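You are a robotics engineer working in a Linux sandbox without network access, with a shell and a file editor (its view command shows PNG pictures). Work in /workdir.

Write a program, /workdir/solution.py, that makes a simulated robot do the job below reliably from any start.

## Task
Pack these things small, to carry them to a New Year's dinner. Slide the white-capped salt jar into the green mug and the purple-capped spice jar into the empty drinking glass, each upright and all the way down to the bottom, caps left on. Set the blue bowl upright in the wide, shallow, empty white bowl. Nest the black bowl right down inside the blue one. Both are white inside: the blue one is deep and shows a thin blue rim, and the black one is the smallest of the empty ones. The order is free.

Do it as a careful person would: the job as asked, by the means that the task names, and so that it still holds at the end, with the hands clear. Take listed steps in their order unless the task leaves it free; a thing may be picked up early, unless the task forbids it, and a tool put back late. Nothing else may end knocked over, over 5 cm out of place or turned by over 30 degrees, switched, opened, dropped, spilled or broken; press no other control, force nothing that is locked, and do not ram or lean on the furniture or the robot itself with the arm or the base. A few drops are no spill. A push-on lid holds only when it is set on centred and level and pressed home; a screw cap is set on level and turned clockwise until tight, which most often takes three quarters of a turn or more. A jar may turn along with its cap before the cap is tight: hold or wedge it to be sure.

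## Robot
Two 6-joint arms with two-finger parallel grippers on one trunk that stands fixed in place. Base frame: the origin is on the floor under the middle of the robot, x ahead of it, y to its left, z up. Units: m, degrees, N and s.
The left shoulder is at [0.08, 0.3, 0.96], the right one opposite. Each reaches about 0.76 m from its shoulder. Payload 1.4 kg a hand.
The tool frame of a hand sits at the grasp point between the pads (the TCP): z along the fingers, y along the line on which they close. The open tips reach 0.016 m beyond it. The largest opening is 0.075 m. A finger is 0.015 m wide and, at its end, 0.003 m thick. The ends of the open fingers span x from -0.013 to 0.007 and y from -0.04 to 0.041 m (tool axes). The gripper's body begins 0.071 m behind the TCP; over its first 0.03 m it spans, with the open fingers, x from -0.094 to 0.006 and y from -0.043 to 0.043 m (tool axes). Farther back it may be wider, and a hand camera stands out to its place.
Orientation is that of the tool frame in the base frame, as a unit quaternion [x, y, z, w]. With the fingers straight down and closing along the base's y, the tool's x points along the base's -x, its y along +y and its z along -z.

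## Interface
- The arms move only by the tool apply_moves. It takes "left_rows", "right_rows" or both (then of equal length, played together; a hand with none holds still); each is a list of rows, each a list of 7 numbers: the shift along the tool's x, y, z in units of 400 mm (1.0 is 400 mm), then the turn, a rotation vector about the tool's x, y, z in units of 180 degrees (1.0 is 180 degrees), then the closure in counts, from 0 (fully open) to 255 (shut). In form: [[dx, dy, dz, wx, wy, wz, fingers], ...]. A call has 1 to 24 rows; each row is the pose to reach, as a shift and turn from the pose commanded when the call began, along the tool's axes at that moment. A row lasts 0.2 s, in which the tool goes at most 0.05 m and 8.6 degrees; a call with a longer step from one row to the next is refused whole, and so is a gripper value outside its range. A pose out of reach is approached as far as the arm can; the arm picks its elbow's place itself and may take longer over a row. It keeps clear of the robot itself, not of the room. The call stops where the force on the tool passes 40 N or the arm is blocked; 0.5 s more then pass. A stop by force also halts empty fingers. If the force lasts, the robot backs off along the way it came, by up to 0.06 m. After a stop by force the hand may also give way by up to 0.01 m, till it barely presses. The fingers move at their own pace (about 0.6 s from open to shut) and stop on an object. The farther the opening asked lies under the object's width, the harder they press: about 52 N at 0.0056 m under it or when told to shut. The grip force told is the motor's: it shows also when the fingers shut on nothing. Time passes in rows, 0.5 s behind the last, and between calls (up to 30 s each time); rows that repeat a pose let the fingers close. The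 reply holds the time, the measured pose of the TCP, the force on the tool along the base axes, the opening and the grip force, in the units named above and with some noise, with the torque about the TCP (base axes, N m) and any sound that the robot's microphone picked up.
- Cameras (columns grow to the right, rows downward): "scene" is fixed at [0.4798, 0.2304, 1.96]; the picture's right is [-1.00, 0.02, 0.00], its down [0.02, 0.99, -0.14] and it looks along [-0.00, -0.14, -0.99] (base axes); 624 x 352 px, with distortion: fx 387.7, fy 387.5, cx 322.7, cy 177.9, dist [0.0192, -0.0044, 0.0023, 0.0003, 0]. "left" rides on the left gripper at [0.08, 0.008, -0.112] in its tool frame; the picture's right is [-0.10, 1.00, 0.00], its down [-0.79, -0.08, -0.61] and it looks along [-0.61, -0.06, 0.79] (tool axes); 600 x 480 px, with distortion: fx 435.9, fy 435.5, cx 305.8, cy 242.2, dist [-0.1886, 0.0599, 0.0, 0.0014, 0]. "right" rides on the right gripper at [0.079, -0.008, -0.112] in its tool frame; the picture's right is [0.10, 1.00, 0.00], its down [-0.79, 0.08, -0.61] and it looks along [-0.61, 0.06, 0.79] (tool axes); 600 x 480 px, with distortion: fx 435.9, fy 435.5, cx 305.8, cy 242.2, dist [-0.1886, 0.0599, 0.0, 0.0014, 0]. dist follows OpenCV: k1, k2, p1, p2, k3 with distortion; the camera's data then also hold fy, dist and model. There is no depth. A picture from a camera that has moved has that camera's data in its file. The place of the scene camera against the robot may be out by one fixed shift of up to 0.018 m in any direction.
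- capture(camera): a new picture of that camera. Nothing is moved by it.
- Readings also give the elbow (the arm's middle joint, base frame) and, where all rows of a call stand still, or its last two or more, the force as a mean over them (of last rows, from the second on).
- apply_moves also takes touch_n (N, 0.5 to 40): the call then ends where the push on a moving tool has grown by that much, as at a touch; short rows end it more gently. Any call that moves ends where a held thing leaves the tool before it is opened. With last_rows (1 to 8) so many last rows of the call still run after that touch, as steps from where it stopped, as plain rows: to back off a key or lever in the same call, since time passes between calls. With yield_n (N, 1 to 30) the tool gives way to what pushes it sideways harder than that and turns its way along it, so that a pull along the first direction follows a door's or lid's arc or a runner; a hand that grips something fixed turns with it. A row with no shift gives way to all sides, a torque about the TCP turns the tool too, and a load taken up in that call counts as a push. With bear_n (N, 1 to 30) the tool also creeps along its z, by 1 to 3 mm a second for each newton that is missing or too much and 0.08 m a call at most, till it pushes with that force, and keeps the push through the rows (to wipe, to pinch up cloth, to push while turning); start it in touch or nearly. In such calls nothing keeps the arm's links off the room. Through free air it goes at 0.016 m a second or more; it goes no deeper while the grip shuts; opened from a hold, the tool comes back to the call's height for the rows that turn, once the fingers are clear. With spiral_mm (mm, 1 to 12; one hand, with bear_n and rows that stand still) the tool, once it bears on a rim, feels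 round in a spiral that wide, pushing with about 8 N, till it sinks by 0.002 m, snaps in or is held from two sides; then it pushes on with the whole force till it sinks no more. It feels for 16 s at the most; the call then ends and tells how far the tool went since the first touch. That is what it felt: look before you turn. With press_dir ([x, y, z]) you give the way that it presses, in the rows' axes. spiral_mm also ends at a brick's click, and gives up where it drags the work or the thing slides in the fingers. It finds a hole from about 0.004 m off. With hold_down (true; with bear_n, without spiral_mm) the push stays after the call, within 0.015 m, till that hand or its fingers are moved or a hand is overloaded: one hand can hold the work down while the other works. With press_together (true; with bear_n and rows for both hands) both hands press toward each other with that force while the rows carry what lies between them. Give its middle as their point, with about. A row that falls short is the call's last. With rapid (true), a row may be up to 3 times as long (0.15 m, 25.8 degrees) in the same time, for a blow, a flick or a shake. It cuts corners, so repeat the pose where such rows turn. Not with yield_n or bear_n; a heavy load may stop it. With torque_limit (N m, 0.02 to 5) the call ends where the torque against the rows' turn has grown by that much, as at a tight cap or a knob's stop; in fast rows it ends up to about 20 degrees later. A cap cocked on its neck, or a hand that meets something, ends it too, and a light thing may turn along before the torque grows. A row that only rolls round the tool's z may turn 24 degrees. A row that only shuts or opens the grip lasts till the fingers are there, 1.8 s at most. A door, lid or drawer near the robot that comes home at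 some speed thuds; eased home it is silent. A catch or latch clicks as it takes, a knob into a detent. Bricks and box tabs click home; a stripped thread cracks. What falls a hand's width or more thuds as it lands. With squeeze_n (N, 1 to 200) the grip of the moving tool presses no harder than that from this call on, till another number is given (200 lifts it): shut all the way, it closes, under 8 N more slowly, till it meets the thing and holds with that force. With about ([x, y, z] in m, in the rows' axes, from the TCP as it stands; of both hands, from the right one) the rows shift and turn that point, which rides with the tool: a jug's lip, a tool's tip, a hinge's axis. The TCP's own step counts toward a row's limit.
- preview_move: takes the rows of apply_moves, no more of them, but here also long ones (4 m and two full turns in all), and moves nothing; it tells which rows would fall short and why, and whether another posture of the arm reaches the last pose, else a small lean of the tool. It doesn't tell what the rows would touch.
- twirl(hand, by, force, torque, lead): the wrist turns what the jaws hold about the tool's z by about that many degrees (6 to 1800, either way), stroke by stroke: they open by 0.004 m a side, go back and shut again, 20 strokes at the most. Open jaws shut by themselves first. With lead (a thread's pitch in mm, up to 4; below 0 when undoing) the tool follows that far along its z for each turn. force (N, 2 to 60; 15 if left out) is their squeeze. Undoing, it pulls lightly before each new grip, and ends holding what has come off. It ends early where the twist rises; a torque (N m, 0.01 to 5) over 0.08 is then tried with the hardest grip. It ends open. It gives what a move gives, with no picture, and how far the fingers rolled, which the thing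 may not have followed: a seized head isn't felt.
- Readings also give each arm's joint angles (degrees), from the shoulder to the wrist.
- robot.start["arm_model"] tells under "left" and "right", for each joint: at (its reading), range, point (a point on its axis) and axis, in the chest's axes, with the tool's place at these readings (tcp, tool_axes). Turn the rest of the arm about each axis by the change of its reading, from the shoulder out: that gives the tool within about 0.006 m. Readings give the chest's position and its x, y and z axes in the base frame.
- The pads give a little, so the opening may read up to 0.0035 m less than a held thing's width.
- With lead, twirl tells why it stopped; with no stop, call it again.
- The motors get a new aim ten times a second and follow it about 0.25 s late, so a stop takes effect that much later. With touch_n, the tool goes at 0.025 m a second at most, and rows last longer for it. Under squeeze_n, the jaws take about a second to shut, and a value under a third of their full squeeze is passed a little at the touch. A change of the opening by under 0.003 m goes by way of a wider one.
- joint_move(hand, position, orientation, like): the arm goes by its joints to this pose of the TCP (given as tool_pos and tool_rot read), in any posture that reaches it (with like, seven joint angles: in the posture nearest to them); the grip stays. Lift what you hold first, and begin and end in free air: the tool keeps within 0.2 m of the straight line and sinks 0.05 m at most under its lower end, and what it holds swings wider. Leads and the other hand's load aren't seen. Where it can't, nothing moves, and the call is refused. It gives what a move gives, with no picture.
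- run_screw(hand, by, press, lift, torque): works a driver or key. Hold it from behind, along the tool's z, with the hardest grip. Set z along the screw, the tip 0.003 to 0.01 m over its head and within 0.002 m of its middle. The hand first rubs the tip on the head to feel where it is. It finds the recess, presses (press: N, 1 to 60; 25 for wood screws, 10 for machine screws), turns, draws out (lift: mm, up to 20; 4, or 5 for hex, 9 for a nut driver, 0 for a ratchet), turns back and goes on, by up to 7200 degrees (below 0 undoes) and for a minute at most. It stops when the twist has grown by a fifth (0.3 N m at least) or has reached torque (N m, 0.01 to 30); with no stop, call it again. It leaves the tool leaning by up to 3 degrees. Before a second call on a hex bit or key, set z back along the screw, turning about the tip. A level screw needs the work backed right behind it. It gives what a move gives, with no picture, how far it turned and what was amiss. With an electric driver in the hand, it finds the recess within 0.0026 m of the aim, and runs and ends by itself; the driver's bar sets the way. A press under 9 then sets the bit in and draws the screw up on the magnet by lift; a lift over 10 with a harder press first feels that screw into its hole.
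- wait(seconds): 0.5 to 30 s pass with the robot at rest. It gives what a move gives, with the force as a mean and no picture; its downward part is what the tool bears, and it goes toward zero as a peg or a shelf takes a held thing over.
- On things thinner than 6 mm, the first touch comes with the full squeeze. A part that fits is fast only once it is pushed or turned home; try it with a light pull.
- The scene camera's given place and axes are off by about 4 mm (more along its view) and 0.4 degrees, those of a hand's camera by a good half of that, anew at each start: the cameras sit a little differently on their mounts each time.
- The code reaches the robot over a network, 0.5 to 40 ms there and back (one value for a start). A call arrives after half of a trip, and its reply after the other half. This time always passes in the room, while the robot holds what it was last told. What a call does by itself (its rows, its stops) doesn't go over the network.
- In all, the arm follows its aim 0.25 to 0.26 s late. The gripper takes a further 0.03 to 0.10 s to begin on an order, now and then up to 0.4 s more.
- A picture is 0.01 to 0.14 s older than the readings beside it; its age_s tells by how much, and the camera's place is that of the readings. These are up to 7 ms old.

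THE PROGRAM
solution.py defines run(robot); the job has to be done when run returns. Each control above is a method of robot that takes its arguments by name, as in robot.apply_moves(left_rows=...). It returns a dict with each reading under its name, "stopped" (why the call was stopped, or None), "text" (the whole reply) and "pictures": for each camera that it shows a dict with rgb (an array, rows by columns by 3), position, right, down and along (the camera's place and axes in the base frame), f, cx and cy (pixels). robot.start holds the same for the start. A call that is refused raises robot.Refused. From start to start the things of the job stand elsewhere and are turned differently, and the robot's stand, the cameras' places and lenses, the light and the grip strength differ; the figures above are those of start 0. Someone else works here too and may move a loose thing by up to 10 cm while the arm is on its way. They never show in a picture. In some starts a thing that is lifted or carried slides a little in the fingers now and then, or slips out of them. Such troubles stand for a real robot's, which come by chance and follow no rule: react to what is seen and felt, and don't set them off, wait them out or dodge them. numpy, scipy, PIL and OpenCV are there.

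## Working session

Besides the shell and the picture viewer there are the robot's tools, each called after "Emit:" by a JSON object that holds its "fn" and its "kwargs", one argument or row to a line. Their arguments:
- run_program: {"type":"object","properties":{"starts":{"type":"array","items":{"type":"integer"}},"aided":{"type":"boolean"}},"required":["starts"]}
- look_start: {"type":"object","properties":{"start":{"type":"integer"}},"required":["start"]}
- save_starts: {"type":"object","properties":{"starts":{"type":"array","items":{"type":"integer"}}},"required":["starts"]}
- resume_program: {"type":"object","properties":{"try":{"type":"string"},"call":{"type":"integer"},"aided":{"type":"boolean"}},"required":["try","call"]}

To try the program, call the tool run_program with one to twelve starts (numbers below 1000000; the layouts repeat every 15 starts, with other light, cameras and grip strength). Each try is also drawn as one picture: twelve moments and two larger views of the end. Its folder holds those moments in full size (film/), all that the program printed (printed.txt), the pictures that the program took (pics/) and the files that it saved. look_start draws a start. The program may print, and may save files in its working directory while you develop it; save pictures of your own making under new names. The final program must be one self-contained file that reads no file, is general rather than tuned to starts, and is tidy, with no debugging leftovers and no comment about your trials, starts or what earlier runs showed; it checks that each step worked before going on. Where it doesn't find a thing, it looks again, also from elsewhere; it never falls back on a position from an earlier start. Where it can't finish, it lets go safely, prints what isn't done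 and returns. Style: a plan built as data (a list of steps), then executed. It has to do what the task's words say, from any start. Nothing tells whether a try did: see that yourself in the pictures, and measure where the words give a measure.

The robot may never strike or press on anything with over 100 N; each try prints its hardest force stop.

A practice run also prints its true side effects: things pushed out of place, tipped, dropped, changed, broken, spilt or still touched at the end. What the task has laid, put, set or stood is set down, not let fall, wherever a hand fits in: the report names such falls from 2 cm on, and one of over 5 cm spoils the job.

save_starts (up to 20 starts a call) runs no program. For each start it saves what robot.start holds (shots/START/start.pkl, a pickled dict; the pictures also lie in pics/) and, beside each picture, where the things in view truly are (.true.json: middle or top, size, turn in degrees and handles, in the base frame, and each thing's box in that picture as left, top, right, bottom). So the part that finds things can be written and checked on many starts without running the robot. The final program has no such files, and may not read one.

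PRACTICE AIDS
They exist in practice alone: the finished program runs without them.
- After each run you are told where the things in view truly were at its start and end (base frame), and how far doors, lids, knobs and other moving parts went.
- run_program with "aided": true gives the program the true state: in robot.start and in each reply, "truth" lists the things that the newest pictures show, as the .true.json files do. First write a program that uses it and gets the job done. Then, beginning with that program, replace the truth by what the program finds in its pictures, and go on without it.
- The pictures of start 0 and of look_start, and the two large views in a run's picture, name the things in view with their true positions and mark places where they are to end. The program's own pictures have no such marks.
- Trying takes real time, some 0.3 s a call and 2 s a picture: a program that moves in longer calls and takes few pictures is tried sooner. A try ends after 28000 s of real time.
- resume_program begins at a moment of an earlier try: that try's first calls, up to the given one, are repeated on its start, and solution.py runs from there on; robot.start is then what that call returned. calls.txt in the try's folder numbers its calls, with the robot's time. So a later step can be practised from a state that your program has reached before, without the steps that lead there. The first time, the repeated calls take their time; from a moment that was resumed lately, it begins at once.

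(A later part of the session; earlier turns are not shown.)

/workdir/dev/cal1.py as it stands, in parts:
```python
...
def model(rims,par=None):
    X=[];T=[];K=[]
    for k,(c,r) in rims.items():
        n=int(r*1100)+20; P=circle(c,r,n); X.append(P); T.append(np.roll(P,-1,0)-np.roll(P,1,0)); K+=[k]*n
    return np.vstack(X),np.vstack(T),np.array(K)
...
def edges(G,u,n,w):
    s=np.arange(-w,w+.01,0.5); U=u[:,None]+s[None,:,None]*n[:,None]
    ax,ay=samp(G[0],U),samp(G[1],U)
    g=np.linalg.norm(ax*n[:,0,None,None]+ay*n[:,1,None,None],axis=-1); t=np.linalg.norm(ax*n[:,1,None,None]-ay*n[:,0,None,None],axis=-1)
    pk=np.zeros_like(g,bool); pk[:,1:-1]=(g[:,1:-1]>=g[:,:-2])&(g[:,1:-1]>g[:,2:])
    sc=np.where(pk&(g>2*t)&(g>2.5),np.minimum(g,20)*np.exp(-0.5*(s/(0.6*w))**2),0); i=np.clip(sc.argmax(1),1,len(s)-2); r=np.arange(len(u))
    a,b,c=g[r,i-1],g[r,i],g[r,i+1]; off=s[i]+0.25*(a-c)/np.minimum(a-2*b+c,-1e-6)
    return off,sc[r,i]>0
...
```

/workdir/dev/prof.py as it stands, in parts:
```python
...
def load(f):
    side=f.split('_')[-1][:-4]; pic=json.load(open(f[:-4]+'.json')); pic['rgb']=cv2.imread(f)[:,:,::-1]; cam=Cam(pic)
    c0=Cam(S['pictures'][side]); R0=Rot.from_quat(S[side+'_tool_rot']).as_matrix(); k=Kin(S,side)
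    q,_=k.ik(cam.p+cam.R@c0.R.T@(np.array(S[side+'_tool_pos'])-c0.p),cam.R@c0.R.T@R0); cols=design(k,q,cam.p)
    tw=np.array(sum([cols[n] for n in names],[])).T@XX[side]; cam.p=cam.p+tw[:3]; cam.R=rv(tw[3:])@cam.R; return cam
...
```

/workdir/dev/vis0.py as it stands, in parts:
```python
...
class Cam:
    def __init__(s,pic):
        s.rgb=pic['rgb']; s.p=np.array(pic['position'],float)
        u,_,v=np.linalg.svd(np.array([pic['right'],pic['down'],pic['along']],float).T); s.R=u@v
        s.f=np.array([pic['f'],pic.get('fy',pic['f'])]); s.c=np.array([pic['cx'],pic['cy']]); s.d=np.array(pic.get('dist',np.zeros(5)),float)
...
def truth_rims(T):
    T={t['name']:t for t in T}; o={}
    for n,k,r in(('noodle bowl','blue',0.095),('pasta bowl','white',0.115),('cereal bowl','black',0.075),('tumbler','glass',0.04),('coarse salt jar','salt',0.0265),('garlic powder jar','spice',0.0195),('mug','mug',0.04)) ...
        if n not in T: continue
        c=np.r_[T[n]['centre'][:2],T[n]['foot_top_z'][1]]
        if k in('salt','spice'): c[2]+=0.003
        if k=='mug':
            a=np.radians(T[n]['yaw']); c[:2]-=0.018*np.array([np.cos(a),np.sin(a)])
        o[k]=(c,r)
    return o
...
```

View /workdir/view/a.png

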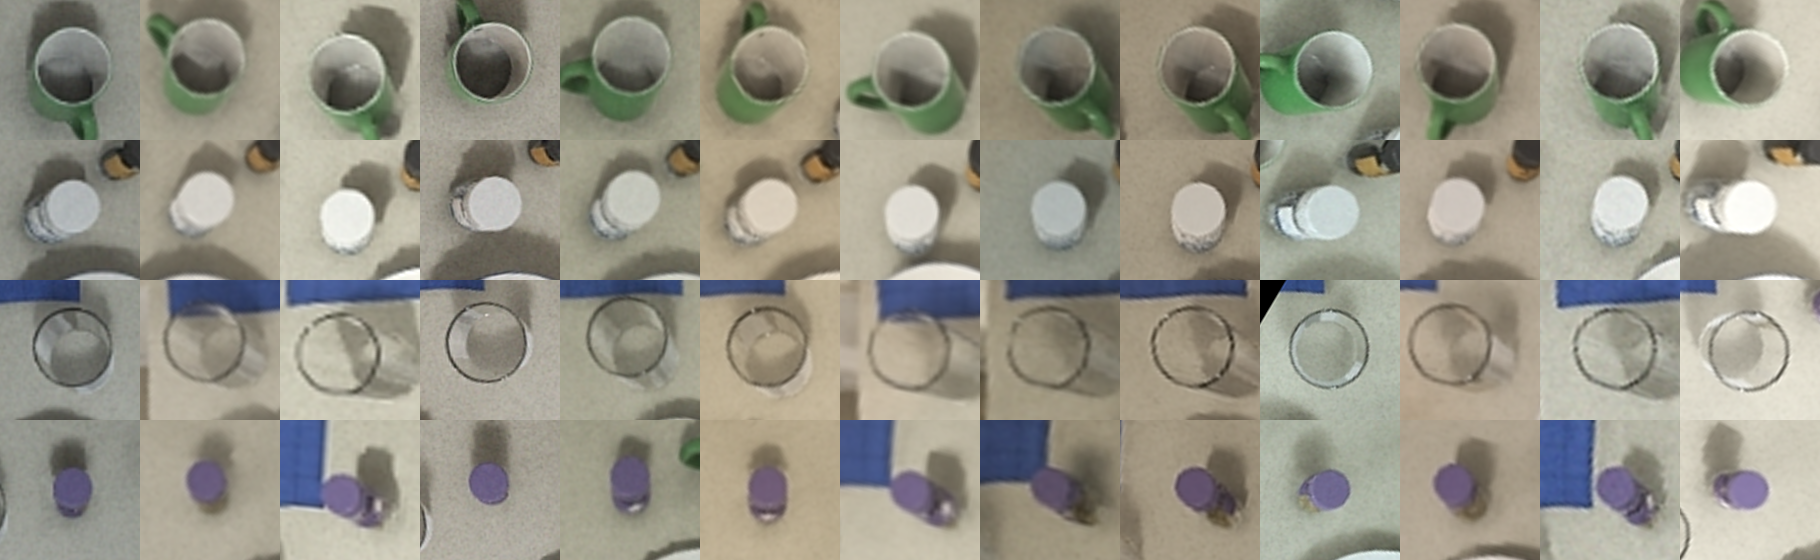

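```bash
mkdir -p /workdir/src && cd /workdir/src && cat > p1_base.py <<'EOF'
"""Packs two jars into a mug and a glass, and nests three bowls.

Every thing of the job is a solid of revolution. The program finds them by
their rims and outlines, calibrates both arms and the scene camera against
them, and then works through PLAN. Each step is planned against reach and
clearance, steered by fresh pictures, and checked before the next one begins.
Units are metres and radians, unless a name or docstring says degrees.
"""
from collections import namedtuple

import cv2
import numpy as np
from scipy.linalg import block_diag
from scipy.spatial.transform import Rotation

COUNTER = 0.914
UP = np.array([0.0, 0.0, 1.0])
FULL_OPENING = 0.075


class Trouble(Exception):
    """A step can't go on as it was planned."""


# ---------------------------------------------------------------- geometry

def unit(v):
    return v / (np.linalg.norm(v, axis=-1, keepdims=True) + 1e-12)


def dot(a, b):
    return (a * b).sum(-1)


def turn(rotvec):
    return Rotation.from_rotvec(rotvec).as_matrix()


def turn_between(r_from, r_to):
    """The rotation vector, in base axes, that takes r_from to r_to."""
    return Rotation.from_matrix(r_to @ np.swapaxes(r_from, -1, -2)).as_rotvec()


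def turn_onto(a, b):
    """The shortest rotation that takes the direction a to b."""
    normal = np.cross(a, b)
    return turn(unit(normal) * np.arctan2(np.linalg.norm(normal), a @ b))


def level(heading):
    """The level direction with this heading."""
    heading = np.asarray(heading, float)
    return np.stack([np.cos(heading), np.sin(heading), 0 * heading], -1)


def heading_of(v):
    return np.arctan2(v[..., 1], v[..., 0])


def flat(v):
    return v * [1, 1, 0]


def tool_axes(heading, pitch, roll=0.0):
    """Tool axes with the fingers pitched from straight down toward a heading."""
    angles = np.stack(np.broadcast_arrays(heading, np.pi - pitch, roll), -1)
    return Rotation.from_euler("ZYZ", angles).as_matrix()


def axes_of(*columns):
    u, _, vt = np.linalg.svd(np.array(columns, float).T)
    return u @ vt


class Pose(namedtuple("Pose", "p R")):
    """A place and its axes (columns of R), or a whole row of them."""

    def to_base(self, points):
        return self.p[..., None, :] + points @ np.swapaxes(self.R, -1, -2)

    def times(self, other):
        return Pose(self.p + (self.R @ other.p[..., None])[..., 0], self.R @ other.R)

    def inverse(self):
        return Pose(-self.p @ self.R, self.R.T)

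    def shifted(self, shift):
        return Pose(self.p + shift, self.R)

    def twisted(self, twist):
        """Shifted by twist[:3] and turned on the spot by twist[3:]."""
        return Pose(self.p + twist[..., :3], turn(twist[..., 3:]) @ self.R)

    def turned_about(self, point, rotation):
        return Pose(point + rotation @ (self.p - point), rotation @ self.R)

    def twist_to(self, other):
        return np.concatenate([other.p - self.p, turn_between(self.R, other.R)], -1)

    def at(self, index):
        return Pose(self.p[index], self.R[index])


def row_of(poses):
    """Joins single poses and rows of poses into one row."""
    return Pose(np.concatenate([np.reshape(pose.p, (-1, 3)) for pose in poses]),
                np.concatenate([np.reshape(pose.R, (-1, 3, 3)) for pose in poses]))


def straight(poses, step=0.012, angle=np.radians(4)):
    """A closely spaced row of poses along straight legs through the given ones."""
    legs = [poses[0]]
    for a, b in zip(poses, poses[1:]):
        twist = a.twist_to(b)
        count = int(max(np.linalg.norm(twist[:3]) / step, np.linalg.norm(twist[3:]) / angle)) + 1
        legs.append(a.twisted(np.linspace(0, 1, count + 1)[1:, None] * twist))
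    return row_of(legs)


class Chain:
    """Closed-form kinematics of one arm, with its lengths taken from the arm model.

    The joints are heading, shoulder (from upright), elbow bend, wrist bend,
    side bend and roll.
    """

    def __init__(self, model, chest):
        point = np.array(model["point"]) + chest
        roll_axis = unit(np.array(model["axis"][6]))
        crossing = point[6] + roll_axis * dot(point[5] - point[6], roll_axis)
        tool = Pose(np.array(model["tcp"]) + chest, axes_of(*model["tool_axes"]))
        self.base = np.r_[point[0, :2], point[1, 2]]
        self.offset = np.linalg.norm(point[1] - self.base)
        self.upper = np.linalg.norm(point[3] - point[1])
        self.fore = np.linalg.norm(point[4] - point[3])
        self.link = np.linalg.norm(crossing - point[4])
        self.crossing = (crossing - tool.p) @ tool.R
        real = [0, 1, 3, 4, 5, 6]
        span = np.radians(np.array(model["range"])[real] - np.array(model["at"])[real, None])
        self.limits = self.joints(tool)[0][:, None] + span
        self.limits[0] = np.radians([-120, 120])
        self.limits[2, 0] = 0.0

    def joints(self, pose):
        """The joint angles for a pose, and how far the arm could stretch beyond it."""
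        crossing = pose.p + pose.R @ self.crossing
        heading = heading_of(crossing - self.base)
        out, left = level(heading), level(heading + np.pi / 2)
        z = pose.R[..., 2]
        side = np.arcsin(np.clip(dot(z, left), -1, 1))
        slope = np.arctan2(dot(z, out), z[..., 2]) % (2 * np.pi)
        link = np.sin(slope)[..., None] * out + np.cos(slope)[..., None] * UP
        wrist = crossing - self.link * link - self.base
        ahead, above = dot(wrist, out) - self.offset, wrist[..., 2]
        stretch = np.hypot(ahead, above)
        cosine = (stretch**2 - self.upper**2 - self.fore**2) / (2 * self.upper * self.fore)
        elbow = np.arccos(np.clip(cosine, -1, 1))
        shoulder = np.arctan2(ahead, above) - np.arctan2(
            self.fore * np.sin(elbow), self.upper + self.fore * np.cos(elbow))
        x = np.cross(left, link)
        roll = np.arctan2(dot(pose.R[..., 0], np.cross(z, x)), dot(pose.R[..., 0], x))
        angles = np.stack([heading, shoulder, elbow, slope - shoulder - elbow, side, roll], -1)
        return angles, self.upper + self.fore - stretch

    def place(self, angles):
        """The tool's pose, and a point on each joint's axis with that axis."""
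        out, left = level(angles[..., 0]), level(angles[..., 0] + np.pi / 2)
        slopes = np.cumsum(angles[..., 1:4], -1)
        points = [self.base + 0 * out, self.base + self.offset * out]
        for index, length in enumerate((self.upper, self.fore, self.link)):
            slope = slopes[..., index, None]
            link = np.sin(slope) * out + np.cos(slope) * UP
            points.append(points[-1] + length * link)
        side, roll = angles[..., 4, None], angles[..., 5, None]
        z = np.cos(side) * link + np.sin(side) * left
        unrolled = np.cross(left, link)
        x = np.cos(roll) * unrolled + np.sin(roll) * np.cross(z, unrolled)
        R = np.stack([x, np.cross(z, x), z], -1)
        axes = np.stack([UP + 0 * out, left, left, left, -unrolled, z], -2)
        return Pose(points[-1] - R @ self.crossing, R), np.stack(points + points[-1:], -2), axes

    def spare(self, pose):
        """What is left of the reach and the joints' ranges, in metres; below 0 is out of reach."""
        angles, stretch = self.joints(pose)
        room = np.minimum(angles - self.limits[:, 0], self.limits[:, 1] - angles)
        room[..., 2] = self.limits[2, 1] - angles[..., 2]
        return np.minimum(stretch, 0.15 * room.min(-1))


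EOF
cat > p2_vision.py <<'EOF'
# ------------------------------------------------------------------ things

# A cue is a colour mix that is higher on one side of an edge, or along a thin line.
Cue = namedtuple("Cue", "mix line strong")
WHITE = Cue((0.15, 0.15, 0.7), False, 0.08)
DARK = Cue((-0.33, -0.33, -0.33), False, 0.12)
GREEN = Cue((-0.5, 1.0, -0.5), False, 0.06)
PURPLE = Cue((0.5, -1.0, 0.5), False, 0.05)
BLUE = Cue((-1.0, 0.0, 1.0), False, 0.08)
BRIGHT_LINE = Cue((0.5, 0.0, 0.5), True, 0.03)
DARK_LINE = Cue((-0.33, -0.33, -0.33), True, 0.03)

# A ring is a circle round a thing's axis. Its part is "rim" (seen all round from above, cue
# inside), "lid" (the top outline of a solid), or "over"/"under" (on the wall, cue on that side).
Ring = namedtuple("Ring", "cue radius height part")
# Flanks are the two side outlines of a cylinder.
Flanks = namedtuple("Flanks", "cue radius low high")
# The outline is a list of (radius, height); floor is the height at which a thing rests inside.
Shape = namedtuple("Shape", "label outline floor edges")

SHAPES = {
    "white": Shape("white bowl", [(.055, 0), (.085, .036), (.115, .041), (.115, .045)], 0.009,
                   [Ring(WHITE, .115, .044, "rim")]),
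    "blue": Shape("blue bowl", [(.034, 0), (.043, .01), (.074, .05), (.095, .085)], 0.011,
                  [Ring(WHITE, .094, .085, "rim")]),
    "black": Shape("black bowl", [(.034, 0), (.043, .01), (.063, .03), (.072, .05), (.075, .068)], 0.01,
                   [Ring(WHITE, .073, .068, "rim")]),
    "mug": Shape("green mug", [(.04, 0), (.04, .095)], 0.007,
                 [Ring(BRIGHT_LINE, .0375, .095, "rim"), Ring(GREEN, .0395, .094, "under"),
                  Flanks(GREEN, .04, .012, .09), Ring(GREEN, .039, .002, "over")]),
    "glass": Shape("drinking glass", [(.036, 0), (.04, .092)], 0.012,
                   [Ring(DARK_LINE, .039, .091, "rim")]),
    "salt": Shape("salt jar", [(.027, 0), (.027, .083)], 0,
                  [Ring(WHITE, .0265, .083, "lid"), Flanks(WHITE, .0265, .068, .081),
                   Flanks(WHITE, .027, .032, .052), Flanks(BLUE, .027, .024, .029),
                   Ring(BLUE, .027, .0235, "over")]),
    "spice": Shape("spice jar", [(.02, 0), (.02, .089)], 0,
                   [Ring(PURPLE, .0195, .089, "lid"), Flanks(PURPLE, .0195, .074, .087),
                    Ring(PURPLE, .0195, .073, "over"), Flanks(PURPLE, .02, .026, .052),
                    Ring(PURPLE, .02, .024, "over")]),
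    "pepper": Shape("pepper jar", [(.02, 0), (.02, .089)], 0, [Ring(DARK, .0195, .089, "lid")]),
    "handle": Shape("mug handle", [(.016, .02), (.016, .086)], 0, []),
}

# Points on an edge, the edge's direction there, and the way to the side with the cue.
Samples = namedtuple("Samples", "cue points along inward")


class Thing:
    """A thing whose pose is at the middle of its foot, with z along its axis.

    For a fit, it may shift along and turn about the axes of pivot by about slack.
    """

    def __init__(self, name, pose, pivot=None, slack=(.02, .02, .0005, .002, .002, .001)):
        self.name, self.shape, self.pose = name, SHAPES[name], pose
        self.pivot = pivot or pose
        self.slack = np.array(slack)
        self.radius, self.height = self.shape.outline[-1]

    @classmethod
    def standing(cls, name, foot):
        return cls(name, Pose(np.array(foot, float), np.eye(3)))

    @property
    def foot(self):
        return self.pose.p

    @property
    def axis(self):
        return self.pose.R[:, 2]

    @property
    def top(self):
        return self.foot + self.height * self.axis

    @property
    def tilt(self):
        return np.arccos(np.clip(self.axis[2], -1, 1))

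    def distance(self, points):
        """How far points lie outside the thing, whose hollow counts as solid."""
        local = (points - self.foot) @ self.pose.R
        spot = np.stack([np.hypot(local[..., 0], local[..., 1]), local[..., 2]], -1)
        outline = np.array(self.shape.outline)
        corners = np.vstack([[-1, outline[0, 1]], outline, [-1, outline[-1, 1]]])
        gap = np.inf
        for a, b in zip(corners, corners[1:]):
            share = np.clip((spot - a) @ (b - a) / dot(b - a, b - a), 0, 1)
            gap = np.minimum(gap, np.linalg.norm(spot - a - share[..., None] * (b - a), axis=-1))
        wall = np.interp(spot[..., 1], outline[:, 1], outline[:, 0], left=0, right=0)
        return np.where(spot[..., 0] < wall, -gap, gap)

    def skin(self):
        """Points on the outside, in the thing's own axes."""
        around = level(np.arange(12) * np.pi / 6)
        return np.vstack([radius * around + height * UP for radius, height in self.shape.outline])

    def samples(self, view):
        """The thing's edges as the view would show them."""
        eye = (view.pose.p - self.foot) @ self.pose.R
        per_metre = view.focal[0] / np.linalg.norm(eye - self.height * UP) / 2.5
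        for edge in self.shape.edges:
            make = ring_samples if isinstance(edge, Ring) else flank_samples
            points, along, inward = make(edge, eye, per_metre)
            if len(points):
                yield Samples(edge.cue, self.pose.to_base(points),
                              along @ self.pose.R.T, inward @ self.pose.R.T)


def ring_samples(ring, eye, per_metre):
    count = int(np.clip(2 * np.pi * ring.radius * per_metre, 36, 150))
    outward = level(np.arange(count) * 2 * np.pi / count)
    points = ring.radius * outward + ring.height * UP
    to_eye = unit(eye - points)
    facing, above = dot(outward, to_eye), to_eye[:, 2]
    if ring.part == "rim":
        seen, inward = above > 0.1, -outward
    elif ring.part == "lid":
        seen = np.where(above > 0, (facing < 0.1) | (above > 0.5), facing > 0.1)
        inward = np.where(above[:, None] > 0, -outward, -UP)
    else:
        seen, inward = facing > 0.3, 0 * outward + (UP if ring.part == "over" else -UP)
    return points[seen], np.cross(UP, outward)[seen], inward[seen]


def flank_samples(flanks, eye, per_metre):
    away = np.hypot(*eye[:2])
    count = min(int((flanks.high - flanks.low) * per_metre * away / np.linalg.norm(eye)), 40)
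    spread = np.arccos(min(flanks.radius / away, 1.0))
    outward = np.repeat(level(heading_of(eye) + np.array([spread, -spread])), count, 0)
    heights = np.tile(np.linspace(flanks.low, flanks.high, count), 2)
    return flanks.radius * outward + heights[:, None] * UP, UP + 0 * outward, -outward


# Corners of a finger as (x, thickness, z) in tool axes, from the tip to the root.
FINGER_OUTSIDE = [(.007, .0027, .016), (.007, .0075, -.011), (.007, .024, -.052)]
FINGER_BACK = [(-.005, 0, .016), (-.05, 0, -.029)]


def finger_points(corners, opening, side):
    corners = np.array(corners, float)
    return corners * [1, side, 1] + [0, side * opening / 2, 0]


class Fingers:
    """The outline of a hand's own open fingers, in tool axes."""

    name = "fingers"
    pose = pivot = Pose(np.zeros(3), np.eye(3))
    slack = np.full(6, 1e-5)

    def samples(self, view):
        for side in (1, -1):
            for corners, inward in ((FINGER_OUTSIDE, -side), (FINGER_BACK, side)):
                line = finger_points(corners, FULL_OPENING, side)
                for a, b in zip(line, line[1:]):
                    points = a + np.linspace(0.15, 0.85, 20)[:, None] * (b - a)
                    yield Samples(DARK, points, unit(b - a) + 0 * points, [0, inward, 0] + 0 * points)


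# ------------------------------------------------------------------ vision

def sample(image, pixels):
    """Interpolates a one-channel image at any array of pixel places."""
    places = pixels.reshape(-1, 2).astype(np.float32)
    padded = np.zeros((len(places) // 1024 + 1, 1024, 2), np.float32)
    padded.reshape(-1, 2)[:len(places)] = places
    values = cv2.remap(image, padded, None, cv2.INTER_LINEAR, borderMode=cv2.BORDER_REPLICATE)
    return values.ravel()[:len(places)].reshape(pixels.shape[:-1])


class View:
    """A picture with its camera's pose. A fit may move the pose from guess by about slack."""

    def __init__(self, picture):
        self.rgb = np.asarray(picture["rgb"], np.float32)
        self.focal = np.array([picture["f"], picture.get("fy", picture["f"])])
        self.centre = np.array([picture["cx"], picture["cy"]])
        self.dist = np.array(picture.get("dist", np.zeros(5)))
        self.told = Pose(np.array(picture["position"], float),
                         axes_of(picture["right"], picture["down"], picture["along"]))
        self.pose = self.guess = self.told
        self.slack = np.full(6, 1e-4)
        self.free = np.zeros(self.rgb.shape[:2], np.float32)
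        self.free[3:-3, 3:-3] = 1
        self.cached = {}

    def project(self, points, pose=None):
        pose = pose or self.pose
        local = (points - pose.p) @ pose.R
        depth = np.maximum(local[..., 2], 1e-3)
        x, y = local[..., 0] / depth, local[..., 1] / depth
        r2 = np.minimum(x * x + y * y, 1.5)
        k1, k2, p1, p2, k3 = self.dist
        gain = 1 + r2 * (k1 + r2 * (k2 + r2 * k3))
        bent = np.stack([x * gain + 2 * p1 * x * y + p2 * (r2 + 2 * x * x),
                         y * gain + p1 * (r2 + 2 * y * y) + 2 * p2 * x * y], -1)
        return np.clip(bent * self.focal + self.centre, -3000, 3000)

    def hide(self, points, margin=4):
        """Leaves out the part of the picture that a convex solid covers."""
        hull = cv2.convexHull(self.project(points).round().astype(np.int32))
        cv2.fillConvexPoly(self.free, hull, 0)
        cv2.polylines(self.free, [hull], True, 0, 2 * margin)

    def shows(self, pixels):
        return sample(self.free, pixels) > 0.99

    def colours(self, blur):
        """The blurred picture, scaled so that its usual colour is white."""
        if blur not in self.cached:
            usual = np.percentile(self.rgb[self.free > 0][::7], 70, axis=0) + 1
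            self.cached[blur] = cv2.GaussianBlur(self.rgb / usual.astype(np.float32), (0, 0), blur)
        return self.cached[blur]

    def channel(self, cue, blur):
        if (cue, blur) not in self.cached:
            self.cached[cue, blur] = self.colours(blur) @ np.float32(cue.mix)
        return self.cached[cue, blur]

    def edge_pixels(self, edge):
        """Where an edge's samples lie in the picture, and its normals toward the cue."""
        pixels = self.project(edge.points)
        along = unit(self.project(edge.points + 1e-4 * edge.along) - pixels)
        normals = along[:, ::-1] * [1, -1]
        inward = self.project(edge.points + 1e-4 * edge.inward) - pixels
        return pixels, normals * np.sign(dot(normals, inward))[:, None]

    def response(self, cue, pixels, normals, blur):
        """How strongly the cue shows across given normals, and what speaks against it."""
        image = self.channel(cue, blur)
        across = normals * (2.0 if cue.line else 1.3) * blur
        along = across[..., ::-1] * [1, -1]
        inside, outside = sample(image, pixels + across), sample(image, pixels - across)
        against = np.abs(sample(image, pixels + along) - sample(image, pixels - along))
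        if cue.line:
            return (sample(image, pixels) - np.maximum(inside, outside)) / cue.strong, against / cue.strong / 2
        return (inside - outside) / cue.strong, against / cue.strong

    def edge_offsets(self, cue, pixels, normals, reach):
        """For each pixel, how far along its normal the best edge lies, and whether there is one."""
        steps = np.arange(-reach - 0.5, reach + 0.6, 0.5)
        places = pixels[:, None] + steps[:, None] * normals[:, None]
        strength, against = self.response(cue, places, normals[:, None], 0.9)
        before, middle, after = strength[:, :-2], strength[:, 1:-1], strength[:, 2:]
        peak = (middle >= before) & (middle > after) & (middle > 0.3) & (middle > 1.5 * against[:, 1:-1])
        peak &= self.shows(places[:, 1:-1])
        merit = peak * np.sqrt(np.clip(middle, 0, 4)) * np.exp(-1.2 * (steps[1:-1] / reach)**2)
        best = np.arange(len(pixels)), merit.argmax(1)
        bend = np.minimum(before[best] - 2 * middle[best] + after[best], -1e-6)
        nudge = np.clip(0.25 * (before[best] - after[best]) / bend, -0.5, 0.5)
        return steps[1:-1][best[1]] + nudge, merit[best] > 0

    def match(self, things, blur, shifts=np.zeros((1, 2))):
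        """How well the things' edges match the picture, for each shift in pixels."""
        total = np.zeros(len(shifts))
        for thing in things:
            for edge in thing.samples(self):
                pixels, normals = self.edge_pixels(edge)
                places = pixels[::2] + shifts[:, None]
                strength, against = self.response(edge.cue, places, normals[::2], blur)
                total += (np.clip(strength - against, 0, 1) * self.shows(places)).sum(1)
        return total


# Of a thing's edge samples: how many the views show, and how many lie on an edge there.
class Support(namedtuple("Support", "shown found")):
    def good(self, count=14, share=0.45):
        return self.found >= count and self.found >= share * self.shown


def fit(views, things, reaches, view_spread=None):
    """Moves views and things, within their slack, till the things' edges lie on the pictures'.

    reaches gives the search width in pixels for each round. view_spread may give the joint
    covariance of the views' poses. Returns the Support of each thing by name.
    """
    starts = [thing.pose for thing in things]
    priors = [np.diag(view.slack**2) for view in views] if view_spread is None else [view_spread]
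    for thing in things:
        axes = block_diag(thing.pivot.R, thing.pivot.R)
        priors.append(axes @ np.diag(thing.slack**2) @ axes.T)
    stiffness = np.linalg.inv(block_diag(*priors))
    state = np.concatenate([view.guess.twist_to(view.pose) for view in views] + [np.zeros(6 * len(things))])
    for reach in reaches:
        slopes, offsets, found, owners = edge_equations(views, things, state, reach)
        step = np.zeros(len(state))
        for _ in range(5):
            weights = found / (1 + ((offsets - slopes @ step) / (0.3 * reach))**2)**2
            step = np.linalg.solve(slopes.T @ (weights[:, None] * slopes) + stiffness,
                                   slopes.T @ (weights * offsets) - stiffness @ state)
        state += step
        twists = state.reshape(-1, 6)
        for view, twist in zip(views, twists):
            view.pose = view.guess.twisted(twist)
        for thing, start, twist in zip(things, starts, twists[len(views):]):
            thing.pose = start.turned_about(thing.pivot.p, turn(twist[3:])).shifted(twist[:3])
    found &= np.abs(offsets - slopes @ step) < 1.5
    return {thing.name: Support((owners == index).sum(), found[owners == index].sum())
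            for index, thing in enumerate(things)}


def edge_equations(views, things, state, reach):
    """One linear equation for each edge sample that a view shows."""
    twists = state.reshape(-1, 6)
    parts = [(np.zeros((0, len(state))), np.zeros(0), np.zeros(0, bool), np.zeros(0))]
    for v, view in enumerate(views):
        for t, thing in enumerate(things, len(views)):
            for edge in thing.samples(view):
                pixels, normals = view.edge_pixels(edge)
                shown = view.shows(pixels)
                if not shown.any():
                    continue
                points, pixels, normals = edge.points[shown], pixels[shown], normals[shown]
                nudged = view.project(points[:, None] + 1e-5 * np.eye(3))
                pull = dot(nudged - pixels[:, None], normals[:, None]) / 1e-5
                slopes = np.zeros((len(points), len(twists), 6))
                slopes[:, v] = -np.hstack([pull, np.cross(points - view.pose.p, pull)])
                slopes[:, t] = np.hstack([pull, np.cross(points - thing.pivot.p - twists[t, :3], pull)])
                parts.append((slopes.reshape(len(points), -1),
                              *view.edge_offsets(edge.cue, pixels, normals, reach),
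                              np.full(len(points), t - len(views))))
    return [np.concatenate(column) for column in zip(*parts)]


def shift_grid(reach, step):
    steps = np.arange(-reach, reach + 0.1, step)
    return np.stack(np.meshgrid(steps, steps), -1).reshape(-1, 2)


def aim_roughly(view, things):
    """Turns a view whose axes may be several degrees out onto the things that it shows."""
    shifts, options = shift_grid(75, 3), []
    for roll in np.radians(np.arange(-6, 6.1, 2)):
        view.pose = Pose(view.guess.p, view.guess.R @ turn([0, 0, roll]))
        match = view.match(things, 2.2, shifts)
        right, down = shifts[match.argmax()] / view.focal
        options.append((match.max(), view.pose.R @ turn([down, -right, 0])))
    view.pose = Pose(view.guess.p, max(options, key=lambda option: option[0])[1])


CELL = 0.002
AREA = np.stack(np.meshgrid(np.arange(0.24, 1.0, CELL), np.arange(-0.8, 0.8, CELL), [0.0],
                            indexing="ij"), -1)[:, :, 0]


def ring_places(view, name, base, count=6):
    """The feet, on the height base, at which a thing's top ring is best seen, with their scores."""
    ring = SHAPES[name].edges[0]
    pixels = view.project(AREA + (base + ring.height) * UP)
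    image, shown = sample(view.channel(ring.cue, 0.8), pixels), view.shows(pixels).astype(np.float32)
    width = 1.5 * np.linalg.norm(view.pose.p[2] - base) / view.focal[0] / CELL
    width = max(width, 1.5)

    def moved(layer, shift):
        return cv2.warpAffine(layer, np.float32([[1, 0, -shift[1]], [0, 1, -shift[0]]]), layer.shape[::-1],
                              borderMode=cv2.BORDER_REPLICATE)

    score = np.zeros(image.shape, np.float32)
    directions = level(np.arange(32) * np.pi / 16)
    for outward in directions:
        inside, outside = moved(image, -width * outward), moved(image, width * outward)
        along = width * np.cross(UP, outward)
        against = np.abs(moved(image, along) - moved(image, -along))
        strength = image - np.maximum(inside, outside) - against / 4 if ring.cue.line else inside - outside - against
        score += moved(np.clip(strength / ring.cue.strong, 0, 1) * shown, ring.radius / CELL * outward)
    peaks = np.argwhere((score == cv2.dilate(score, np.ones((11, 11)))) & (score > 0.15 * len(directions)))
    places = [(score[i, j] / len(directions), AREA[i, j] + base * UP) for i, j in peaks]
    return sorted(places, key=lambda place: -place[0])[:count]


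def colours_at(view, points):
    """The colours at those of the points that the view shows."""
    pixels = view.project(points)
    pixels = pixels[view.shows(pixels)]
    colours = view.colours(0.6)
    return np.stack([sample(np.ascontiguousarray(colours[..., k]), pixels) for k in range(3)], -1)


def disc_points(thing, inner, outer, height):
    radii = np.linspace(inner, outer, 7)[:, None, None]
    return thing.pose.to_base((radii * level(np.arange(24) * np.pi / 12)).reshape(-1, 3) + height * UP)


EOF
cat > ../dev/t_det.py <<'EOF'
import sys,pickle,json,time
sys.path.insert(0,'/workdir/dev')
from vis0 import truth_rims
exec(open('/workdir/src/p1_base.py').read()+open('/workdir/src/p2_vision.py').read())
np.set_printoptions(linewidth=220,suppress=True,precision=2)
S=pickle.load(open('/workdir/shots/0/start.pkl','rb'))
for side in('left','right'):
    ch=Chain(S['arm_model'][side],np.array(S['chest position'])); P=Pose(np.array(S[side+'_tool_pos']),Rotation.from_quat(S[side+'_tool_rot']).as_matrix())
    q,_=ch.joints(P); print(np.degrees(q),np.degrees(ch.limits).ravel(),np.abs(P.twist_to(ch.place(q)[0])).max(),ch.crossing*1e3,ch.upper,ch.fore,ch.link)
P=Pose(np.array([.5,-.1,1.1]),tool_axes(.5,.9,.7)); q,_=ch.joints(P); print(np.abs(P.twist_to(ch.place(q)[0])).max(), tool_axes(0.,0.))
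res={k:[] for k in SHAPES if k not in('handle','pepper')}
for s in range(20):
    S=pickle.load(open(f'/workdir/shots/{s}/start.pkl','rb')); rims=truth_rims(json.load(open(f'/workdir/shots/{s}/pics/000_scene.true.json'))['things']); v=View(S['pictures']['scene'])
    t=time.time()
    for k in res:
        pl=ring_places(v,k,COUNTER,10); d=[np.hypot(*(p-rims[k][0])[:2]) for _,p in pl]; i=int(np.argmin(d))
        oth=[(sc,p) for j,(sc,p) in enumerate(pl) if j!=i]
        res[k].append((pl[i][0] if d[i]<0.03 else 0,oth[0][0] if oth else 0))
print(time.time()-t)
for k in res: print(k,'true',np.array(res[k])[:,0],'\n    other',np.array(res[k])[:,1])
EOF
python3 ../dev/t_det.py
```

```text
[  0.28   7.95 104.4   67.31  -0.46   0.28] [-120.    120.    -87.99  118.01    0.    161.22  -74.24  101.76  -88.     88.   -117.48  118.52] 2.220446049250313e-16 [ -44.      0.01 -166.28] 0.2639800560648475 0.252189313810082 0.07400160853146168
[ -0.23   7.78 104.64  67.24   0.35  -0.23] [-120.    120.    -87.99  118.01    0.    161.23  -74.23  101.77  -87.39   88.61 -117.99  118.01] 1.1102230246251565e-16 [ -44.      0.02 -166.32] 0.2639800560648475 0.25221082450997223 0.07398117057161575
3.323141691315233e-16 [[-1.  0.  0.]
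 [ 0.  1.  0.]
 [-0.  0. -1.]]
0.8623940944671631
white true [1.   1.   1.   1.   1.   1.   0.94 1.   1.   1.   1.   1.   1.   1.   1.   1.   1.   1.   1.   1.  ] 
    other [1.   1.   1.   1.   0.36 1.   0.58 1.   1.   1.   1.   1.   1.   0.41 1.   1.   1.   1.   1.   1.  ]
blue true [0.9  0.88 0.88 0.88 0.89 0.91 0.88 0.82 1.   0.77 0.87 0.69 0.81 0.97 0.84 0.92 0.83 0.94 0.88 0.95] 
    other [0.45 0.6  0.49 0.48 0.45 0.47 0.58 0.5  0.57 0.49 0.6  0.48 0.55 0.54 0.54 0.46 0.58 0.52 0.54 0.55]
black true [0.64 0.64 1.   0.71 0.68 0.64 0.81 0.63 0.59 0.93 0.97 0.8  0.96 0.74 0.81 0.74 0.7  1.   0.7  0.82] 
    other [0.56 0.62 1.   0.55 0.49 0.57 0.55 0.55 0.51 0.57 0.55 0.5  0.55 0.56 0.52 0.6  0.59 0.53 0.56 0.62]
mug true [0.62 0.48 0.45 0.43 0.43 0.5  0.43 0.57 0.57 0.42 0.47 0.54 0.49 0.47 0.52 0.54 0.57 0.56 0.42 0.47] 
    other [0.3  0.25 0.29 0.28 0.22 0.28 0.27 0.32 0.24 0.29 0.3  0.27 0.33 0.25 0.27 0.26 0.3  0.29 0.28 0.24]
glass true [0.55 0.58 0.79 0.7  0.77 0.54 0.67 0.61 0.77 0.6  0.76 0.72 0.82 0.83 0.83 0.68 0.54 0.75 0.67 0.69] 
    other [0.32 0.38 0.38 0.36 0.22 0.46 0.29 0.33 0.47 0.42 0.39 0.26 0.36 0.23 0.37 0.31 0.34 0.34 0.29 0.3 ]
salt true [1. 1. 1. 1. 1. 1. 1. 1. 1. 1. 1. 1. 1. 1. 1. 1. 1. 1. 1. 1.] 
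    other [1.   0.77 1.   1.   0.71 1.   1.   1.   1.   1.   1.   0.7  0.65 0.73 1.   1.   1.   0.83 1.   1.  ]
spice true [1.   1.   0.83 1.   1.   0.95 1.   0.99 1.   0.96 0.84 0.99 1.   0.98 1.   1.   1.   1.   1.   1.  ] 
    other [0.4  1.   0.58 0.6  1.   0.45 0.45 0.46 1.   0.62 0.43 0.35 1.   0.39 1.   1.   1.   0.59 0.6  0.41]
```

```bash
cd /workdir && ls -la src dev && cat src/p1_base.py
```

```text
dev:
total 72
drwxr-xr-x 2 agent agent 4096 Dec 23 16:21 .
drwxr-xr-x 9 agent agent 4096 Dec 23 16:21 ..
-rw-r--r-- 1 agent agent 4550 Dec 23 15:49 cal1.py
-rw-r--r-- 1 agent agent 2319 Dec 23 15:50 cal2.py
-rw-r--r-- 1 agent agent  945 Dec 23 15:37 e1.py
-rw-r--r-- 1 agent agent 1365 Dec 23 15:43 e2.py
-rw-r--r-- 1 agent agent 1009 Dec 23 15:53 e3.py
-rw-r--r-- 1 agent agent 1625 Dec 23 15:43 fake.py
-rw-r--r-- 1 agent agent 1095 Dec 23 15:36 feas.py
-rw-r--r-- 1 agent agent 3593 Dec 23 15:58 feas2.py
-rw-r--r-- 1 agent agent 1246 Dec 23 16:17 fing.py
-rw-r--r-- 1 agent agent 1895 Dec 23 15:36 kin.py
-rw-r--r-- 1 agent agent  598 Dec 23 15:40 mont.py
-rw-r--r-- 1 agent agent 2912 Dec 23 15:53 mv0.py
-rw-r--r-- 1 agent agent 2523 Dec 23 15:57 prof.py
-rw-r--r-- 1 agent agent 1423 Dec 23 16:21 t_det.py
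-rw-r--r-- 1 agent agent 1744 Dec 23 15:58 vis0.py

src:
total 36
drwxr-xr-x 2 agent agent  4096 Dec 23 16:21 .
drwxr-xr-x 9 agent agent  4096 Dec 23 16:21 ..
-rw-r--r-- 1 agent agent  7392 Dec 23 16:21 p1_base.py
-rw-r--r-- 1 agent agent 18977 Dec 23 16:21 p2_vision.py
"""Packs two jars into a mug and a glass, and nests three bowls.

Every thing of the job is a solid of revolution. The program finds them by
their rims and outlines, calibrates both arms and the scene camera against
them, and then works through PLAN. Each step is planned against reach and
clearance, steered by fresh pictures, and checked before the next one begins.
Units are metres and radians, unless a name or docstring says degrees.
"""
from collections import namedtuple

import cv2
import numpy as np
from scipy.linalg import block_diag
from scipy.spatial.transform import Rotation

COUNTER = 0.914
UP = np.array([0.0, 0.0, 1.0])
FULL_OPENING = 0.075


class Trouble(Exception):
    """A step can't go on as it was planned."""


# ---------------------------------------------------------------- geometry

def unit(v):
    return v / (np.linalg.norm(v, axis=-1, keepdims=True) + 1e-12)


def dot(a, b):
    return (a * b).sum(-1)


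def turn(rotvec):
    return Rotation.from_rotvec(rotvec).as_matrix()


def turn_between(r_from, r_to):
    """The rotation vector, in base axes, that takes r_from to r_to."""
    return Rotation.from_matrix(r_to @ np.swapaxes(r_from, -1, -2)).as_rotvec()


def turn_onto(a, b):
    """The shortest rotation that takes the direction a to b."""
    normal = np.cross(a, b)
    return turn(unit(normal) * np.arctan2(np.linalg.norm(normal), a @ b))


def level(heading):
    """The level direction with this heading."""
    heading = np.asarray(heading, float)
    return np.stack([np.cos(heading), np.sin(heading), 0 * heading], -1)


def heading_of(v):
    return np.arctan2(v[..., 1], v[..., 0])


def flat(v):
    return v * [1, 1, 0]


def tool_axes(heading, pitch, roll=0.0):
    """Tool axes with the fingers pitched from straight down toward a heading."""
    angles = np.stack(np.broadcast_arrays(heading, np.pi - pitch, roll), -1)
    return Rotation.from_euler("ZYZ", angles).as_matrix()


def axes_of(*columns):
    u, _, vt = np.linalg.svd(np.array(columns, float).T)
    return u @ vt


class Pose(namedtuple("Pose", "p R")):
    """A place and its axes (columns of R), or a whole row of them."""

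    def to_base(self, points):
        return self.p[..., None, :] + points @ np.swapaxes(self.R, -1, -2)

    def times(self, other):
        return Pose(self.p + (self.R @ other.p[..., None])[..., 0], self.R @ other.R)

    def inverse(self):
        return Pose(-self.p @ self.R, self.R.T)

    def shifted(self, shift):
        return Pose(self.p + shift, self.R)

    def twisted(self, twist):
        """Shifted by twist[:3] and turned on the spot by twist[3:]."""
        return Pose(self.p + twist[..., :3], turn(twist[..., 3:]) @ self.R)

    def turned_about(self, point, rotation):
        return Pose(point + rotation @ (self.p - point), rotation @ self.R)

    def twist_to(self, other):
        return np.concatenate([other.p - self.p, turn_between(self.R, other.R)], -1)

    def at(self, index):
        return Pose(self.p[index], self.R[index])


def row_of(poses):
    """Joins single poses and rows of poses into one row."""
    return Pose(np.concatenate([np.reshape(pose.p, (-1, 3)) for pose in poses]),
                np.concatenate([np.reshape(pose.R, (-1, 3, 3)) for pose in poses]))


def straight(poses, step=0.012, angle=np.radians(4)):
    """A closely spaced row of poses along straight legs through the given ones."""
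    legs = [poses[0]]
    for a, b in zip(poses, poses[1:]):
        twist = a.twist_to(b)
        count = int(max(np.linalg.norm(twist[:3]) / step, np.linalg.norm(twist[3:]) / angle)) + 1
        legs.append(a.twisted(np.linspace(0, 1, count + 1)[1:, None] * twist))
    return row_of(legs)


class Chain:
    """Closed-form kinematics of one arm, with its lengths taken from the arm model.

    The joints are heading, shoulder (from upright), elbow bend, wrist bend,
    side bend and roll.
    """

    def __init__(self, model, chest):
        point = np.array(model["point"]) + chest
        roll_axis = unit(np.array(model["axis"][6]))
        crossing = point[6] + roll_axis * dot(point[5] - point[6], roll_axis)
        tool = Pose(np.array(model["tcp"]) + chest, axes_of(*model["tool_axes"]))
        self.base = np.r_[point[0, :2], point[1, 2]]
        self.offset = np.linalg.norm(point[1] - self.base)
        self.upper = np.linalg.norm(point[3] - point[1])
        self.fore = np.linalg.norm(point[4] - point[3])
        self.link = np.linalg.norm(crossing - point[4])
        self.crossing = (crossing - tool.p) @ tool.R
        real = [0, 1, 3, 4, 5, 6]
        span = np.radians(np.array(model["range"])[real] - np.array(model["at"])[real, None])
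        self.limits = self.joints(tool)[0][:, None] + span
        self.limits[0] = np.radians([-120, 120])
        self.limits[2, 0] = 0.0

    def joints(self, pose):
        """The joint angles for a pose, and how far the arm could stretch beyond it."""
        crossing = pose.p + pose.R @ self.crossing
        heading = heading_of(crossing - self.base)
        out, left = level(heading), level(heading + np.pi / 2)
        z = pose.R[..., 2]
        side = np.arcsin(np.clip(dot(z, left), -1, 1))
        slope = np.arctan2(dot(z, out), z[..., 2]) % (2 * np.pi)
        link = np.sin(slope)[..., None] * out + np.cos(slope)[..., None] * UP
        wrist = crossing - self.link * link - self.base
        ahead, above = dot(wrist, out) - self.offset, wrist[..., 2]
        stretch = np.hypot(ahead, above)
        cosine = (stretch**2 - self.upper**2 - self.fore**2) / (2 * self.upper * self.fore)
        elbow = np.arccos(np.clip(cosine, -1, 1))
        shoulder = np.arctan2(ahead, above) - np.arctan2(
            self.fore * np.sin(elbow), self.upper + self.fore * np.cos(elbow))
        x = np.cross(left, link)
        roll = np.arctan2(dot(pose.R[..., 0], np.cross(z, x)), dot(pose.R[..., 0], x))
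        angles = np.stack([heading, shoulder, elbow, slope - shoulder - elbow, side, roll], -1)
        return angles, self.upper + self.fore - stretch

    def place(self, angles):
        """The tool's pose, and a point on each joint's axis with that axis."""
        out, left = level(angles[..., 0]), level(angles[..., 0] + np.pi / 2)
        slopes = np.cumsum(angles[..., 1:4], -1)
        points = [self.base + 0 * out, self.base + self.offset * out]
        for index, length in enumerate((self.upper, self.fore, self.link)):
            slope = slopes[..., index, None]
            link = np.sin(slope) * out + np.cos(slope) * UP
            points.append(points[-1] + length * link)
        side, roll = angles[..., 4, None], angles[..., 5, None]
        z = np.cos(side) * link + np.sin(side) * left
        unrolled = np.cross(left, link)
        x = np.cos(roll) * unrolled + np.sin(roll) * np.cross(z, unrolled)
        R = np.stack([x, np.cross(z, x), z], -1)
        axes = np.stack([UP + 0 * out, left, left, left, -unrolled, z], -2)
        return Pose(points[-1] - R @ self.crossing, R), np.stack(points + points[-1:], -2), axes

    def spare(self, pose):
        """What is left of the reach and the joints' ranges, in metres; below 0 is out of reach."""
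        angles, stretch = self.joints(pose)
        room = np.minimum(angles - self.limits[:, 0], self.limits[:, 1] - angles)
        room[..., 2] = self.limits[2, 1] - angles[..., 2]
        return np.minimum(stretch, 0.15 * room.min(-1))
```

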